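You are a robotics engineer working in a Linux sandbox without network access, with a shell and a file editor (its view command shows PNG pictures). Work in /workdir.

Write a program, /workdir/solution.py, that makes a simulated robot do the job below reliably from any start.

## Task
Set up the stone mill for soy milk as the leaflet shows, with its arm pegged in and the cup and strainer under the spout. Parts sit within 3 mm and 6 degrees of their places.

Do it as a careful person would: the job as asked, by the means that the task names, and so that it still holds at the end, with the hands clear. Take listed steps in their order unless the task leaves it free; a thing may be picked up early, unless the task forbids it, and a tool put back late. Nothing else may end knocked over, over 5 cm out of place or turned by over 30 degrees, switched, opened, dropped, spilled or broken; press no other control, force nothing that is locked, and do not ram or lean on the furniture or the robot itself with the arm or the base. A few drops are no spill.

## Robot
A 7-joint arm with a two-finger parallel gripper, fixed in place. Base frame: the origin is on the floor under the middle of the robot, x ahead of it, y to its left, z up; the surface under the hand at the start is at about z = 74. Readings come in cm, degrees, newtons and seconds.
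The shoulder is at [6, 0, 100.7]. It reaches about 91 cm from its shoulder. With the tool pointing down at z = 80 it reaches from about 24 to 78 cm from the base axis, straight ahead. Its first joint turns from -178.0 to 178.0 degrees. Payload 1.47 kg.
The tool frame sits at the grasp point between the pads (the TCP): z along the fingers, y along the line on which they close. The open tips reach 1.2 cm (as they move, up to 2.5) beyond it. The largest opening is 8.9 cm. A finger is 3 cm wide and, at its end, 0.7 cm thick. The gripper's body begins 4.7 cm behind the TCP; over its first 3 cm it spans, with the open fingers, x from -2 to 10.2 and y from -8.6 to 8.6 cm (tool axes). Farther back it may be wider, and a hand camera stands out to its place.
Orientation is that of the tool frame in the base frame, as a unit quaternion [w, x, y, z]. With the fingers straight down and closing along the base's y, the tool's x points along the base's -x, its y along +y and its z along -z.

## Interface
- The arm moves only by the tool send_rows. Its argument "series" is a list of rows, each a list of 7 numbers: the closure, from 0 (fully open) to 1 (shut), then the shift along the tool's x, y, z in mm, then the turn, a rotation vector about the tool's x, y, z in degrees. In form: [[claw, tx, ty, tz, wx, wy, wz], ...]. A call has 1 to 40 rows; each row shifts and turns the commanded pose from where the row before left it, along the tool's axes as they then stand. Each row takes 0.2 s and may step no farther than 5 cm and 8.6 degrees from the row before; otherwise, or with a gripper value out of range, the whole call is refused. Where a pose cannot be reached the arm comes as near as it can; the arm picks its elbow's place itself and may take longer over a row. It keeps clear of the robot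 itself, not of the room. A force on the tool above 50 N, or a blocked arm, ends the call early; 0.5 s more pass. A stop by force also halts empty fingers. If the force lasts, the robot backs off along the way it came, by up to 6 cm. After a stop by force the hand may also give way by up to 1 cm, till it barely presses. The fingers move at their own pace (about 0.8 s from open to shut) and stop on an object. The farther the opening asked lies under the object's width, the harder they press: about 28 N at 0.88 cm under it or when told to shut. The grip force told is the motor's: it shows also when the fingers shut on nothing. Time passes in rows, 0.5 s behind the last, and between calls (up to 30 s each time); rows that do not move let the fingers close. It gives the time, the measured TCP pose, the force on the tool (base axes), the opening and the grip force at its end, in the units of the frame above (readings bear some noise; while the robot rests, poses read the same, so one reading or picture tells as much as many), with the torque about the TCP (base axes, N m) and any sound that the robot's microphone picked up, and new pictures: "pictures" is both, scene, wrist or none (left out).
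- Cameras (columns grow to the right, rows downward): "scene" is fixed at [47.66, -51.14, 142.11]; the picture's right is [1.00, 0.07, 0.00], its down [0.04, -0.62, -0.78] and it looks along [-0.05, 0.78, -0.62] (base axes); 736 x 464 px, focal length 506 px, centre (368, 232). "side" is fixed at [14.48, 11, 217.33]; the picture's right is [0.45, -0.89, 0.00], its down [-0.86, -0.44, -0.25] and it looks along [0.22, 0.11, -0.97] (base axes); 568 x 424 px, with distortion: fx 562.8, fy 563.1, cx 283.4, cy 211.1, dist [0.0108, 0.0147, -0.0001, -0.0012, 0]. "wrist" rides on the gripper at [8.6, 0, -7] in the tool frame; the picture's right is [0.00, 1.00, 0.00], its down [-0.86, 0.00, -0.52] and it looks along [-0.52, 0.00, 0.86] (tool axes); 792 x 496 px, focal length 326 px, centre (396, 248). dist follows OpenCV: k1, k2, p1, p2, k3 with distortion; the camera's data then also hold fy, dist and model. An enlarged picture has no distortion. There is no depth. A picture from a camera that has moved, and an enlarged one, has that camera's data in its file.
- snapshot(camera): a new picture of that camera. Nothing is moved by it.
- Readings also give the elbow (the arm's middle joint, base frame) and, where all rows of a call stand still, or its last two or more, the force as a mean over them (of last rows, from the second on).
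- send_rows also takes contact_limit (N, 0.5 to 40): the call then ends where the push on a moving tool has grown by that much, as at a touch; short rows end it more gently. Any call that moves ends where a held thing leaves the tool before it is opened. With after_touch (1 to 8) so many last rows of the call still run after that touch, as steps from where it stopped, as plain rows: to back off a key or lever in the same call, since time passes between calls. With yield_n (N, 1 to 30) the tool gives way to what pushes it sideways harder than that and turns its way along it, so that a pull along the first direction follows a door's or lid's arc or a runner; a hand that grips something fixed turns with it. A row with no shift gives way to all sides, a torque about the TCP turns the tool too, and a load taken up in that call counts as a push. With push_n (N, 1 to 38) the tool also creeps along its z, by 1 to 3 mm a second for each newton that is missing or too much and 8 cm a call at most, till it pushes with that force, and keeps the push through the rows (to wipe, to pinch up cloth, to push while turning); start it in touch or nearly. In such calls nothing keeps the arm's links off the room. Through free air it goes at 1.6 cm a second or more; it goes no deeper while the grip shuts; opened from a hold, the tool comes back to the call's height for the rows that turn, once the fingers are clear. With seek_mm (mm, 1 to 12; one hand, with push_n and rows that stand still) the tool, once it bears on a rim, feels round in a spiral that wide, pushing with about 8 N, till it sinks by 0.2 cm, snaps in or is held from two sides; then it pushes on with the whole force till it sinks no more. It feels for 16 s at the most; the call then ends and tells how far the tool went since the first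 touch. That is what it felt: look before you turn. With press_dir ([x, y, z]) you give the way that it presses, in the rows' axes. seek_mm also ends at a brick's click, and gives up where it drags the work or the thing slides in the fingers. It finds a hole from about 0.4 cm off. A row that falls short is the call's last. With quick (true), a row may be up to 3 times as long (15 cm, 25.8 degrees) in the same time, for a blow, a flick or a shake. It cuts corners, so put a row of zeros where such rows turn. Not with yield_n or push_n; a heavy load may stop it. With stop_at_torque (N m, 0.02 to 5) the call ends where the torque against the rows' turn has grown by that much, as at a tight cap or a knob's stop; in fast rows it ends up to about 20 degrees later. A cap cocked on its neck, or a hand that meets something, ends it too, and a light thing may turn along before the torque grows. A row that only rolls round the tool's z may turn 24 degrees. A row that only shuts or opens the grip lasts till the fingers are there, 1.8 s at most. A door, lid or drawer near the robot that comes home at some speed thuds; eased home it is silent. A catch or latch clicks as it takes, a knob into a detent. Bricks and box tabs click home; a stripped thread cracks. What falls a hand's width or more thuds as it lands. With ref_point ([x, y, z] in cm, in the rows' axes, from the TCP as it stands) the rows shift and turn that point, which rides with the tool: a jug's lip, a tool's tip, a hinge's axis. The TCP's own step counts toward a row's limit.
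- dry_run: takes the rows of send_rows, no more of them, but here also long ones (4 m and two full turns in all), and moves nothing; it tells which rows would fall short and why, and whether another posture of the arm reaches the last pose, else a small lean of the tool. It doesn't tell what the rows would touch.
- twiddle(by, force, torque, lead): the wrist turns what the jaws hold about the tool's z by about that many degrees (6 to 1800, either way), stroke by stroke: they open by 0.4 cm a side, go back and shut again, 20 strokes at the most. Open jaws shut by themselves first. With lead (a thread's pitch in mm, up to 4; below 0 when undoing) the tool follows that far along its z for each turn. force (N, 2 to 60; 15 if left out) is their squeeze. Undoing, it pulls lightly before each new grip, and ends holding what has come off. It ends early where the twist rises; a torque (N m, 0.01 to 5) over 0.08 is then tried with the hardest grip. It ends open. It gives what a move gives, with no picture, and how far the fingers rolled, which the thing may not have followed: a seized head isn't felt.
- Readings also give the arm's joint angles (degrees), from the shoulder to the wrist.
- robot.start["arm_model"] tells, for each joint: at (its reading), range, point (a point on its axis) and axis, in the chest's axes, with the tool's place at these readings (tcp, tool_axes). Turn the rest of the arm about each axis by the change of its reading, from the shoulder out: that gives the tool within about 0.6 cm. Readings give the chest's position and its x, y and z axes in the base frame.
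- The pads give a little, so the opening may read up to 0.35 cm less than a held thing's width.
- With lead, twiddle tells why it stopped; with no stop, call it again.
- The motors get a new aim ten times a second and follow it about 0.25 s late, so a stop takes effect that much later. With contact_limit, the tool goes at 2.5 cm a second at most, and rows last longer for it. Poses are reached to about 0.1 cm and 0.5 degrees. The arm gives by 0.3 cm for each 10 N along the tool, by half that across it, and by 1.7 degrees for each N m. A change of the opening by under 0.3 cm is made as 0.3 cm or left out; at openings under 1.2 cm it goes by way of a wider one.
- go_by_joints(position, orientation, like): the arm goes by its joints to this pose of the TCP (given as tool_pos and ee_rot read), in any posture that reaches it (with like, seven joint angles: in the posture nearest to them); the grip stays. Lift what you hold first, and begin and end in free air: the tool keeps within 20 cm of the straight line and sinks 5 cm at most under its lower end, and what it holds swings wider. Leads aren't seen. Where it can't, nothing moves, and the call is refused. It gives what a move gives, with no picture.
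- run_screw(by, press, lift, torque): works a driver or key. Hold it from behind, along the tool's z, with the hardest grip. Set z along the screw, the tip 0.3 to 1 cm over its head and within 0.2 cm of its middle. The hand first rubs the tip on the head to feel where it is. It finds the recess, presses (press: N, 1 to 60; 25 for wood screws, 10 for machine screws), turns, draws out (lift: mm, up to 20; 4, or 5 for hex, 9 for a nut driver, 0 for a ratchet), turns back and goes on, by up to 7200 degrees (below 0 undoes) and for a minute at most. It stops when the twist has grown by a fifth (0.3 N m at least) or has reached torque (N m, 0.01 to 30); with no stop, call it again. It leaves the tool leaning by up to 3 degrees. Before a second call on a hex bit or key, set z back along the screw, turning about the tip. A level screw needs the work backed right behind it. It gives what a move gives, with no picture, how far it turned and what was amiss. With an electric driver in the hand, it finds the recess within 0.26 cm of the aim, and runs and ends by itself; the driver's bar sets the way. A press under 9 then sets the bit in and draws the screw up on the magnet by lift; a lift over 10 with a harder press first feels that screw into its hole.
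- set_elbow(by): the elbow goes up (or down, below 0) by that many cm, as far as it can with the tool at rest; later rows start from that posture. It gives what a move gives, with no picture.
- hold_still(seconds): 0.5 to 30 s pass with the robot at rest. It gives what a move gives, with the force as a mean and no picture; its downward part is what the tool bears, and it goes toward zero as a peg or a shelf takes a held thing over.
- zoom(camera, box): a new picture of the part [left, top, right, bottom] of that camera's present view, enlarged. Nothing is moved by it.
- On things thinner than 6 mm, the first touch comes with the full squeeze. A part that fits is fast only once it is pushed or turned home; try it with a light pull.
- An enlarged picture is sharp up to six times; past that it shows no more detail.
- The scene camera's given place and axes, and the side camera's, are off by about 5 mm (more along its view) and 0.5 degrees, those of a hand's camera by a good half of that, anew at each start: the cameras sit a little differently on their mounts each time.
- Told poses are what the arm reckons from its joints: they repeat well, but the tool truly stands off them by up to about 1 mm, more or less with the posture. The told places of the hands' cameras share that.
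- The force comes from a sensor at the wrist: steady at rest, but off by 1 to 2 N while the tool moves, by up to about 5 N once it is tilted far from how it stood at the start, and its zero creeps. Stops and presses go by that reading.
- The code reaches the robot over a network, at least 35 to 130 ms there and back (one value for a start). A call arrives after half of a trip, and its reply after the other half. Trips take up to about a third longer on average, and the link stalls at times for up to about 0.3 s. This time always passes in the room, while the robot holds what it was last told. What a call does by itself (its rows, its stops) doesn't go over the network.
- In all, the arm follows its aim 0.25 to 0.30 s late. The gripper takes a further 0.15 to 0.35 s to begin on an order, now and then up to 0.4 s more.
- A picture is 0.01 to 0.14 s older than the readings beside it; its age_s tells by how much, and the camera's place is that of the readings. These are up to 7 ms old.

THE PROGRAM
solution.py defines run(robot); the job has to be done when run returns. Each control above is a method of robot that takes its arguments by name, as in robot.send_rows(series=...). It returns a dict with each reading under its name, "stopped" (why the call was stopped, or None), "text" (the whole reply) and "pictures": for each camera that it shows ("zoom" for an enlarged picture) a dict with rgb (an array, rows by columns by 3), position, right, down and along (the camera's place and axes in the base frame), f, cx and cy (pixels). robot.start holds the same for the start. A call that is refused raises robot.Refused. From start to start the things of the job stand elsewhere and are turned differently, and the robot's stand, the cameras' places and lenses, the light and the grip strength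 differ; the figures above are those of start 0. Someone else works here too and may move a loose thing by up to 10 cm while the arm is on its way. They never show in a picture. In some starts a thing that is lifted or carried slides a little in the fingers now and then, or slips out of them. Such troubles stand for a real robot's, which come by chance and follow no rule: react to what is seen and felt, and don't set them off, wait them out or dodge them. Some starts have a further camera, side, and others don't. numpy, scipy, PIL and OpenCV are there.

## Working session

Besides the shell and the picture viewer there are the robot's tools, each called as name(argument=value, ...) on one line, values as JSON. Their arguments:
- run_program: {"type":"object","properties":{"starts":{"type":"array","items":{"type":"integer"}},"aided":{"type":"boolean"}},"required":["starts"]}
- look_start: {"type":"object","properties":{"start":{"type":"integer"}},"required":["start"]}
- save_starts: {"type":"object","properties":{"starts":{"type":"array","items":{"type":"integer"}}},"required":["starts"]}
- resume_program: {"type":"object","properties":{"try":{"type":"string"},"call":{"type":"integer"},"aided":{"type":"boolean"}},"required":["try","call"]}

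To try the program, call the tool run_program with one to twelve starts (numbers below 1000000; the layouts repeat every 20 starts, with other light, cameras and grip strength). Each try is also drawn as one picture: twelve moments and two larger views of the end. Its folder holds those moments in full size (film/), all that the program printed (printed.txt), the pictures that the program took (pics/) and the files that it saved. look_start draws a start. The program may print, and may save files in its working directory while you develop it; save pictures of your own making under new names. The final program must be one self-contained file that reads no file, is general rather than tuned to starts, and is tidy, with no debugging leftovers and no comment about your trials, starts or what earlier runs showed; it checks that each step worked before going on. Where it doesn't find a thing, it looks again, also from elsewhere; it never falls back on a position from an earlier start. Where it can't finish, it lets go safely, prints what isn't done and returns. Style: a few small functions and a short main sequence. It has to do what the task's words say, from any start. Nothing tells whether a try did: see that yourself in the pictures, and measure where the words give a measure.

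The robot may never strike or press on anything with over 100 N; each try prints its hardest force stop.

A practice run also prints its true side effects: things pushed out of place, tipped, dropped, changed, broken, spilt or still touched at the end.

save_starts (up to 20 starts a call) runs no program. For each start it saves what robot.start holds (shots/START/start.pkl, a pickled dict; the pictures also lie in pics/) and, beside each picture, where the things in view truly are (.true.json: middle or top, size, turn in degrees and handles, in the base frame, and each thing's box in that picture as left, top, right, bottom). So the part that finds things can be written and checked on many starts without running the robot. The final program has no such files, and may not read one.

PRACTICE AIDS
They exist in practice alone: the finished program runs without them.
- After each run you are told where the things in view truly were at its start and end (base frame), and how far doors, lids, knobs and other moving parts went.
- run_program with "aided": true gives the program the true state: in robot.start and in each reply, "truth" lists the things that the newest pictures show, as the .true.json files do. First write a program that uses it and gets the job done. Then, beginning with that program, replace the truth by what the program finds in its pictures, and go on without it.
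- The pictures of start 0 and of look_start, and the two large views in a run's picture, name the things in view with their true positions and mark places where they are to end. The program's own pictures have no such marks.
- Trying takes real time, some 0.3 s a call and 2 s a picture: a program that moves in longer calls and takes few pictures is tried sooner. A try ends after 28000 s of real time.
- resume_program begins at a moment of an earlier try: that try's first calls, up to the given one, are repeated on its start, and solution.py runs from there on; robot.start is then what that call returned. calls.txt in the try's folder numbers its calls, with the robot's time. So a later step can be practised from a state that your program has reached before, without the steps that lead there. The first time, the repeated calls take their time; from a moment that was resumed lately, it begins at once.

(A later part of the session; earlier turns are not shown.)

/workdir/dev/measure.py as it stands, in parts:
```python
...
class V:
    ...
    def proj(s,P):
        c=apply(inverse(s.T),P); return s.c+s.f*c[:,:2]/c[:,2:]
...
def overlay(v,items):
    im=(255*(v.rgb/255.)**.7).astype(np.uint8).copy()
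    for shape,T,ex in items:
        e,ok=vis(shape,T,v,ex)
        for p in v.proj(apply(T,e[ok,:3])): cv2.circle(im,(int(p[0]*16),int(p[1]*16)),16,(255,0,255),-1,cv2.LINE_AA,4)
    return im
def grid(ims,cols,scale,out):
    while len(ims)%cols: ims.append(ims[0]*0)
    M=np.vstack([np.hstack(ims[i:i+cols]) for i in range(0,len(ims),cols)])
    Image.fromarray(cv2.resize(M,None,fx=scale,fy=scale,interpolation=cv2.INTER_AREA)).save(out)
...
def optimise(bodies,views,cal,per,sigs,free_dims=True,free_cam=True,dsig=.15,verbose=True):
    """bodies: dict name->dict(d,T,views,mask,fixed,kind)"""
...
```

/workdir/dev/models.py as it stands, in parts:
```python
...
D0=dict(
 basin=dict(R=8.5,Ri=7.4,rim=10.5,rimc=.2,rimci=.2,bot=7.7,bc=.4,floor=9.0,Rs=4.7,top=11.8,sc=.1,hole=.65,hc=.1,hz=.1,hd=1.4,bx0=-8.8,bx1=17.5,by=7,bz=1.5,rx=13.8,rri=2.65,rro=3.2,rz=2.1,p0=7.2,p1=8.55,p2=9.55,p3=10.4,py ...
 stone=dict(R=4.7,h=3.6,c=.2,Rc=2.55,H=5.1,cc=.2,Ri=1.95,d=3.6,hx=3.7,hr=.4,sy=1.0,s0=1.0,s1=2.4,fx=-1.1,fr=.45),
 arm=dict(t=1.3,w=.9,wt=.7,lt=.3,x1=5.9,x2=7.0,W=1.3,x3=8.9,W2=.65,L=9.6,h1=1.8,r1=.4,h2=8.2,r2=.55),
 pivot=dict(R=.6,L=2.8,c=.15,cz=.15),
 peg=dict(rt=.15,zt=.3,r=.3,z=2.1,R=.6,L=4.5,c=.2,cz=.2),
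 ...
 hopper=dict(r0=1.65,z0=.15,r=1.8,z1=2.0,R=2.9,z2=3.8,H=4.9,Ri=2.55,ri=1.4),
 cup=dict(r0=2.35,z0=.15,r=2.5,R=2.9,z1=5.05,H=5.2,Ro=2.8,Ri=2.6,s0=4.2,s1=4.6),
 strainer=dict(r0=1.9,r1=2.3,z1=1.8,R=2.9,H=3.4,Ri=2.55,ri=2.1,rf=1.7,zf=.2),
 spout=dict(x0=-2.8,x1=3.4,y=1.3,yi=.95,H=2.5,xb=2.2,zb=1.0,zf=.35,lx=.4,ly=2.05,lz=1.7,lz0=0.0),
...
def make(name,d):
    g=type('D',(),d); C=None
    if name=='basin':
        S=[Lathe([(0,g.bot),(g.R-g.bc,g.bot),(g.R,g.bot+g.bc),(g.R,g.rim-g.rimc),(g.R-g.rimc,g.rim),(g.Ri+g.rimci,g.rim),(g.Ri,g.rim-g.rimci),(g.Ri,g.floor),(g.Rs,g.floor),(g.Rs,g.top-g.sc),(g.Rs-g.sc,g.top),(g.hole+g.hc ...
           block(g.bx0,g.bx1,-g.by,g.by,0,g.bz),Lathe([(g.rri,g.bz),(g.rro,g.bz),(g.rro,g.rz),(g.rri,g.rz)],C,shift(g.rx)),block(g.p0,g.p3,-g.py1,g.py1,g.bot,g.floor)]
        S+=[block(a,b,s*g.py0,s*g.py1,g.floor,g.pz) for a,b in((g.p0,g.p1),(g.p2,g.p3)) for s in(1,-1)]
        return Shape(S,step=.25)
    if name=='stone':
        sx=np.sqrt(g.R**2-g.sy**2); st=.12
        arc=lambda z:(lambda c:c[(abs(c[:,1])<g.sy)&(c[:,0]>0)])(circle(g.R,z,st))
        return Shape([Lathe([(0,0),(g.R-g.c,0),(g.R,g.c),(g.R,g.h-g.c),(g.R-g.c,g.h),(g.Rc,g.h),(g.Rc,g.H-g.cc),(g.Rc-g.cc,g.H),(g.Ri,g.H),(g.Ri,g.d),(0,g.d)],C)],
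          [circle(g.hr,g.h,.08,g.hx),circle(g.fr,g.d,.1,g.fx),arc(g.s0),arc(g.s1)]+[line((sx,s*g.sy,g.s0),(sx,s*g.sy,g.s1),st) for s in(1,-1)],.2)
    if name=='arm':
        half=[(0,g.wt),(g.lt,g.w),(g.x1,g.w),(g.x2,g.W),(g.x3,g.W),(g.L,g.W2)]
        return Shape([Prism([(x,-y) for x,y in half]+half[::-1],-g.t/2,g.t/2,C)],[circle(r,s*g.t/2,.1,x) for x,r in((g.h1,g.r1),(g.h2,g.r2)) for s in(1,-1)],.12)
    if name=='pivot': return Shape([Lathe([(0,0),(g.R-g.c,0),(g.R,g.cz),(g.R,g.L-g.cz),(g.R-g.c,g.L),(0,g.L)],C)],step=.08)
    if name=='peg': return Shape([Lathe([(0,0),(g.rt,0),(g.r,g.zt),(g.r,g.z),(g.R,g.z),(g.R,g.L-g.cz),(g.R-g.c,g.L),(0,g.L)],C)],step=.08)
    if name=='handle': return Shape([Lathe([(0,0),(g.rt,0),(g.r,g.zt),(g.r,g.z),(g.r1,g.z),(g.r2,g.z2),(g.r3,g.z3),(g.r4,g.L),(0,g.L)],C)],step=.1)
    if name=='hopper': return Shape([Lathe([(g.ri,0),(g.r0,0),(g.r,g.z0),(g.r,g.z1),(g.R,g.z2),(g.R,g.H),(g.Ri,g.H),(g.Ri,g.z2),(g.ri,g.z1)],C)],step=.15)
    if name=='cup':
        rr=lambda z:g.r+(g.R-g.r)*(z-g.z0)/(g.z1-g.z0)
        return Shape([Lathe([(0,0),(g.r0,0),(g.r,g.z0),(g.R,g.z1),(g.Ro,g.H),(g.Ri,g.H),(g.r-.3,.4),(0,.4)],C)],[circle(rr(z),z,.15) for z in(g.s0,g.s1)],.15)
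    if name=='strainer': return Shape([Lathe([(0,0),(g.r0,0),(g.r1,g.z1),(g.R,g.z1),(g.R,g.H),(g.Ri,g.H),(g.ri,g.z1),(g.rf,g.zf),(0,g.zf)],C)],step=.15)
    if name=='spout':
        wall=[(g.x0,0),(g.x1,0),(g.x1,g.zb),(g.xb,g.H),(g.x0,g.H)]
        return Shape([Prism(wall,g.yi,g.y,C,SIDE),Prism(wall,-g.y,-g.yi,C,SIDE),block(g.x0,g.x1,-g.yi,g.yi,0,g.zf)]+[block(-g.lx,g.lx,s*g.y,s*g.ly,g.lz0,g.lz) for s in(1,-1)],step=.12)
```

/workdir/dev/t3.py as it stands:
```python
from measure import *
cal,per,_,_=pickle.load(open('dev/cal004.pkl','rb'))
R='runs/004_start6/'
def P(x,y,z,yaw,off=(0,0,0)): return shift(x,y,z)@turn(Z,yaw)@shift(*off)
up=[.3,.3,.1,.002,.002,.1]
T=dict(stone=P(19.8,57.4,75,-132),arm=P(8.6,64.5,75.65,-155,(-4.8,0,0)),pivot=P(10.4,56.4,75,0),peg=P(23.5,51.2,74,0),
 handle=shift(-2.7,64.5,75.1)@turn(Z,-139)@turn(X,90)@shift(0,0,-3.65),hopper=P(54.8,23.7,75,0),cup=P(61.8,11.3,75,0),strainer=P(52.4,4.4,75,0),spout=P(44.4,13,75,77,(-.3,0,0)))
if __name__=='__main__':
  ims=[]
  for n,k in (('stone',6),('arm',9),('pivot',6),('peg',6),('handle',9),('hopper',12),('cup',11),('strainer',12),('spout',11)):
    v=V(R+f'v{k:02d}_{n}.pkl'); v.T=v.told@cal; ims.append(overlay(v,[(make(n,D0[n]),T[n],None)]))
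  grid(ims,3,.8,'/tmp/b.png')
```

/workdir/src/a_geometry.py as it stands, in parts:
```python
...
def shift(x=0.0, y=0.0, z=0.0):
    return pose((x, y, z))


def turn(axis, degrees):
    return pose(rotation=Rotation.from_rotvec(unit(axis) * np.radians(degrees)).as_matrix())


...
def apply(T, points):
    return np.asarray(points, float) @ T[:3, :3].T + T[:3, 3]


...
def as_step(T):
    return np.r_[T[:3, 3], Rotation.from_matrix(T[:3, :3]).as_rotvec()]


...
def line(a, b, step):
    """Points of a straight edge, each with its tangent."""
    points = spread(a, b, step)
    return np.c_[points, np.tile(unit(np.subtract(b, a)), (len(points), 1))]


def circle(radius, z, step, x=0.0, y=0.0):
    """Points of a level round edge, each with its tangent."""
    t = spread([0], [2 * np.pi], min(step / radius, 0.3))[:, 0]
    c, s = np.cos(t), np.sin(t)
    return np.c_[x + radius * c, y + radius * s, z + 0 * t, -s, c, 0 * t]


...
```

View /tmp/a.png

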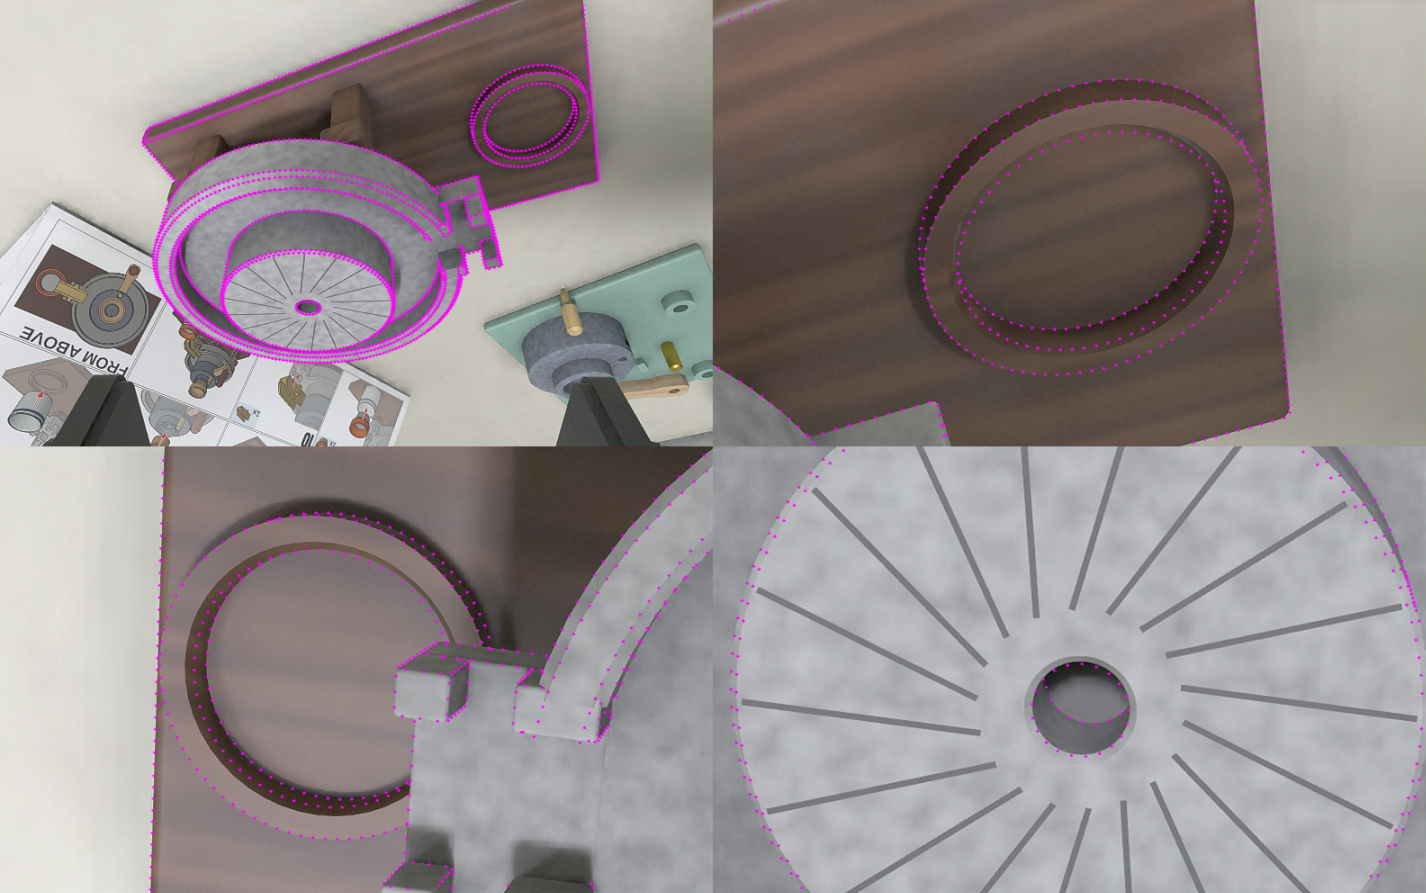

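View /tmp/b.png

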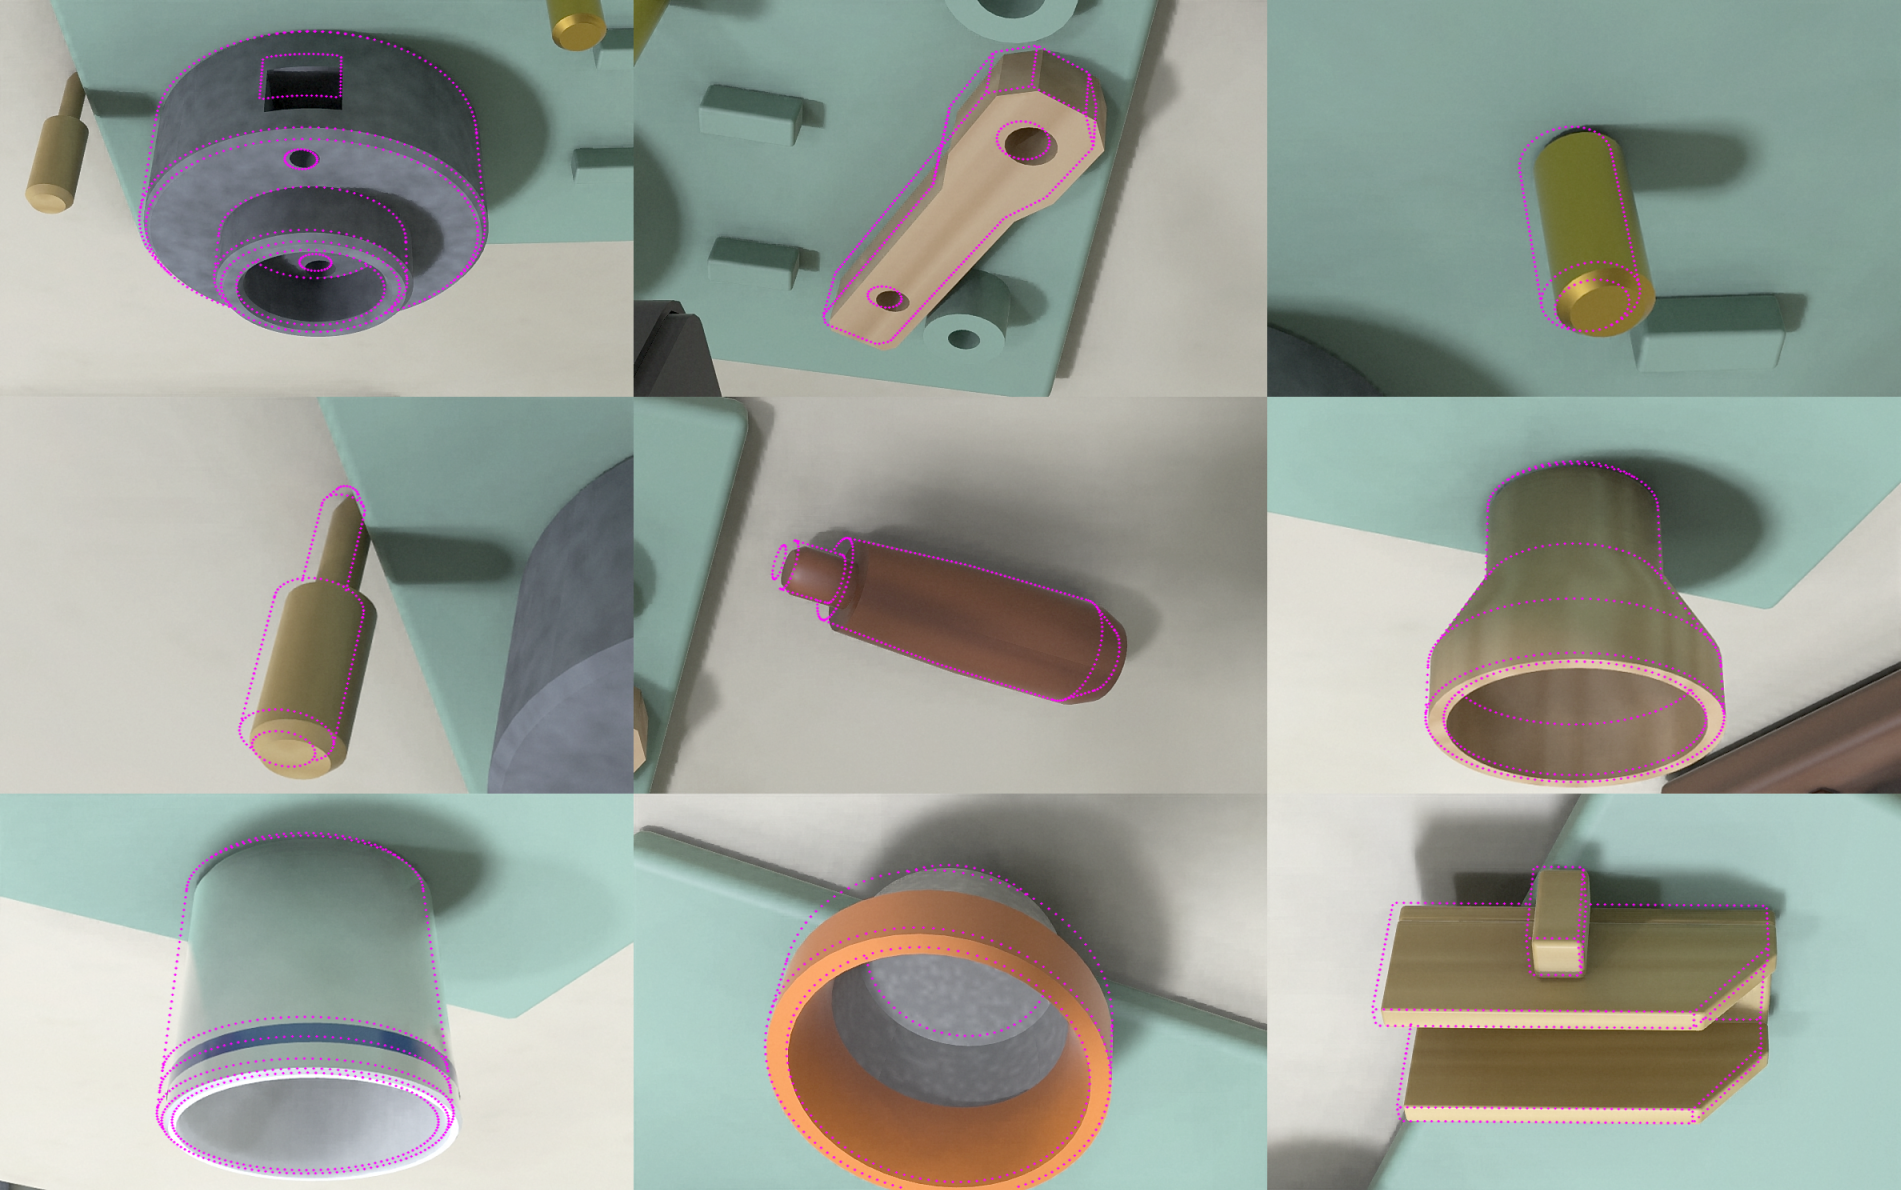

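```bash
cd /workdir; export OMP_NUM_THREADS=1 OPENBLAS_NUM_THREADS=1; python3 - <<'E'
s=open('dev/models.py').read()
s=s.replace("sy=1.0,s0=1.0,s1=2.4","sy=.95,s0=1.35,s1=2.75").replace("hr=.4,","hr=.35,").replace("r1=.4,h2","r1=.35,h2")
s=s.replace("strainer=dict(r0=1.9,r1=2.3,z1=1.8,R=2.9,H=3.4,Ri=2.55,ri=2.1,rf=1.7,zf=.2)","strainer=dict(r0=2.0,r1=2.4,z1=1.8,z2=2.1,r2=2.55,R=2.9,H=3.4,Ri=2.55,ri=2.2,zi=1.8,rf=1.8,zf=.25)")
s=s.replace("(g.r1,g.z1),(g.R,g.z1),(g.R,g.H),(g.Ri,g.H),(g.ri,g.z1),(g.rf,g.zf),(0,g.zf)],C)],step=.15)","(g.r1,g.z1),(g.r2,g.z1),(g.R,g.z2),(g.R,g.H),(g.Ri,g.H),(g.ri,g.zi),(g.rf,g.zf),(0,g.zf)],C)],[circle(g.ri,g.zi,.15)],step=.15)")
s=s.replace("r=2.5,R=2.9,z1=5.05","r=2.45,R=2.9,z1=5.05")
open('dev/models.py','w').write(s)
E
cat > dev/t4.py <<'E'
from t3 import *
ids=dict(stone=(6,7,8),arm=(6,7,8,9),pivot=(6,7,8),peg=(6,7,8),handle=(9,),hopper=(11,12,13),cup=(10,11,12,13),strainer=(10,11,12,13),spout=(10,11,12,13))
fx=dict(stone=['R','H'],arm=['L'],pivot=['L'],peg=['L'],handle=['L','r3'],hopper=['R'],cup=[],strainer=['R'],spout=[])
B={};vs=[]
for n in T:
    v=[V(R+f'v{k:02d}_{n}.pkl') for k in ids[n]]; vs+=v
    B[n]=dict(d=dict(D0[n]),d0=D0[n],T=T[n],T0=T[n],views=v,sd=[.3,.3,.3,.1,.1,.1] if n=='handle' else up,fixed=fx[n])
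optimise(B,vs,cal,per,[.2,.15,.15,.1,.1,.07],free_dims=False,free_cam=False,verbose=False) if 0 else None
import measure
cal0=cal.copy()
for v in vs: v.told=v.told@cal
I={i:np.eye(4) for i in range(14)}
optimise(B,vs,np.eye(4),I,[.2,.15,.15,.1,.1,.07],free_dims=False,free_cam=False,verbose=False)
c=optimise(B,vs,np.eye(4),I,[.1,.1,.07,.07,.05,.05,.04,.03,.03,.02,.02,.015],dsig=.15)
for i in range(6,14): print((as_step(I[i])*[1,1,1,57.3,57.3,57.3]).round(3))
pickle.dump((c,I,{n:(b['d'],b['T']) for n,b in B.items()}),open('dev/parts004.pkl','wb'))
ims=[]
for n,k in (('stone',0),('arm',0),('pivot',1),('peg',2),('handle',0),('hopper',0),('cup',1),('strainer',1),('spout',0)):
    ims.append(overlay(B[n]['views'][k],[(make(n,B[n]['d']),B[n]['T'],None)]))
grid(ims,3,.8,'/tmp/b.png')
# mat, rectified at z=76
v=V(R+'v07_mat.pkl'); out=[]
for k in (7,8):
  v=V(R+f'v0{k}_mat.pkl'); v.T=v.told@cal@I[k]@c
  Tm=shift(13.7,58.1,75.1)@turn(Z,-42); U,W=np.meshgrid(np.arange(-13,13,.04),np.arange(11,-11,-.04))
  uv=v.proj(apply(Tm,np.c_[U.ravel(),W.ravel(),0*U.ravel()+1.0])).reshape(*U.shape,2).astype(np.float32)
  im=cv2.remap(v.rgb,uv[...,0],uv[...,1],cv2.INTER_CUBIC)
  for a in range(-12,13,2):
    x=int((a+13)/.04); cv2.line(im,(x,0),(x,2000),(255,0,0),1); cv2.putText(im,str(a),(x,15),0,.5,(0,0,255),1)
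    x=int((11-a)/.04); cv2.line(im,(0,x),(2000,x),(255,0,0),1); cv2.putText(im,str(a),(0,x),0,.5,(0,0,255),1)
  out.append(im)
grid(out,2,1,'/tmp/a.png')
E
time python3 dev/t4.py
```

```text
cal [ 0.017 -0.047  0.055 -0.024 -0.022  0.03 ]
stone med res px 0.16 [-0.02 -0.12 -0.03  0.05  0.07  0.22]
    R=4.700 h=3.581 c=0.201 Rc=2.600 H=5.100 cc=0.123 Ri=1.952 d=3.534 hx=3.751 hr=0.362 sy=0.956 s0=1.381 s1=2.770 fx=-1.127 fr=0.444
arm med res px 0.08 [ 0.06 -0.17  0.05 -0.    0.12 -0.04]
    t=1.326 w=0.905 wt=0.706 lt=0.286 x1=5.990 x2=6.999 W=1.303 x3=8.999 W2=0.702 L=9.600 h1=1.891 r1=0.388 h2=8.199 r2=0.550
pivot med res px 0.25 [-0.12  0.15  0.02  0.01  0.    0.  ]
    R=0.596 L=2.800 c=0.145 cz=0.151
peg med res px 0.2 [-0.08  0.17  0.05  0.03 -0.01 -0.  ]
    rt=0.170 zt=0.296 r=0.295 z=2.002 R=0.619 L=4.500 c=0.169 cz=0.203
handle med res px 0.32 [-0.02  0.02  0.02 -1.2   0.8  -0.  ]
    rt=0.358 zt=0.149 r=0.486 z=1.194 r1=0.909 r2=1.058 z2=3.803 r3=1.100 z3=6.631 r4=0.728 L=7.300
hopper med res px 0.35 [-0.03  0.12 -0.02 -0.02 -0.05 -0.  ]
    r0=1.595 z0=0.183 r=1.827 z1=1.905 R=2.900 z2=3.667 H=4.965 Ri=2.541 ri=1.398
cup med res px 0.26 [ 0.    0.13  0.04 -0.   -0.1   0.  ]
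    r0=2.347 z0=0.145 r=2.491 R=2.906 z1=5.103 H=5.206 Ro=2.826 Ri=2.674 s0=4.190 s1=4.583
strainer med res px 0.19 [-0.02  0.09  0.01  0.02 -0.12 -0.  ]
    r0=1.946 r1=2.340 z1=1.753 z2=2.207 r2=2.474 R=2.900 H=3.410 Ri=2.545 ri=2.094 zi=1.711 rf=1.847 zf=0.182
spout med res px 0.32 [ 0.06  0.06  0.04 -0.07  0.01 -0.32]
    x0=-2.729 x1=3.439 y=1.290 yi=0.912 H=2.429 xb=2.242 zb=1.041 zf=0.348 lx=0.393 ly=2.038 lz=1.702 lz0=-0.006
[ 0.006 -0.007 -0.007  0.018  0.01   0.021]
[ 0.004  0.01   0.001 -0.002  0.027  0.007]
[-0.005  0.009  0.021  0.001 -0.014 -0.007]
[-0.006 -0.005  0.009  0.012 -0.     0.003]
[ 0.005  0.032 -0.016 -0.013  0.003 -0.007]
[-0.013 -0.05   0.003  0.005 -0.04  -0.046]
[ 0.005 -0.009 -0.005 -0.037  0.051  0.047]
[ 0.004  0.02  -0.007  0.015 -0.038 -0.017]
real	0m10.190s
user	0m9.780s
sys	0m0.285s
```

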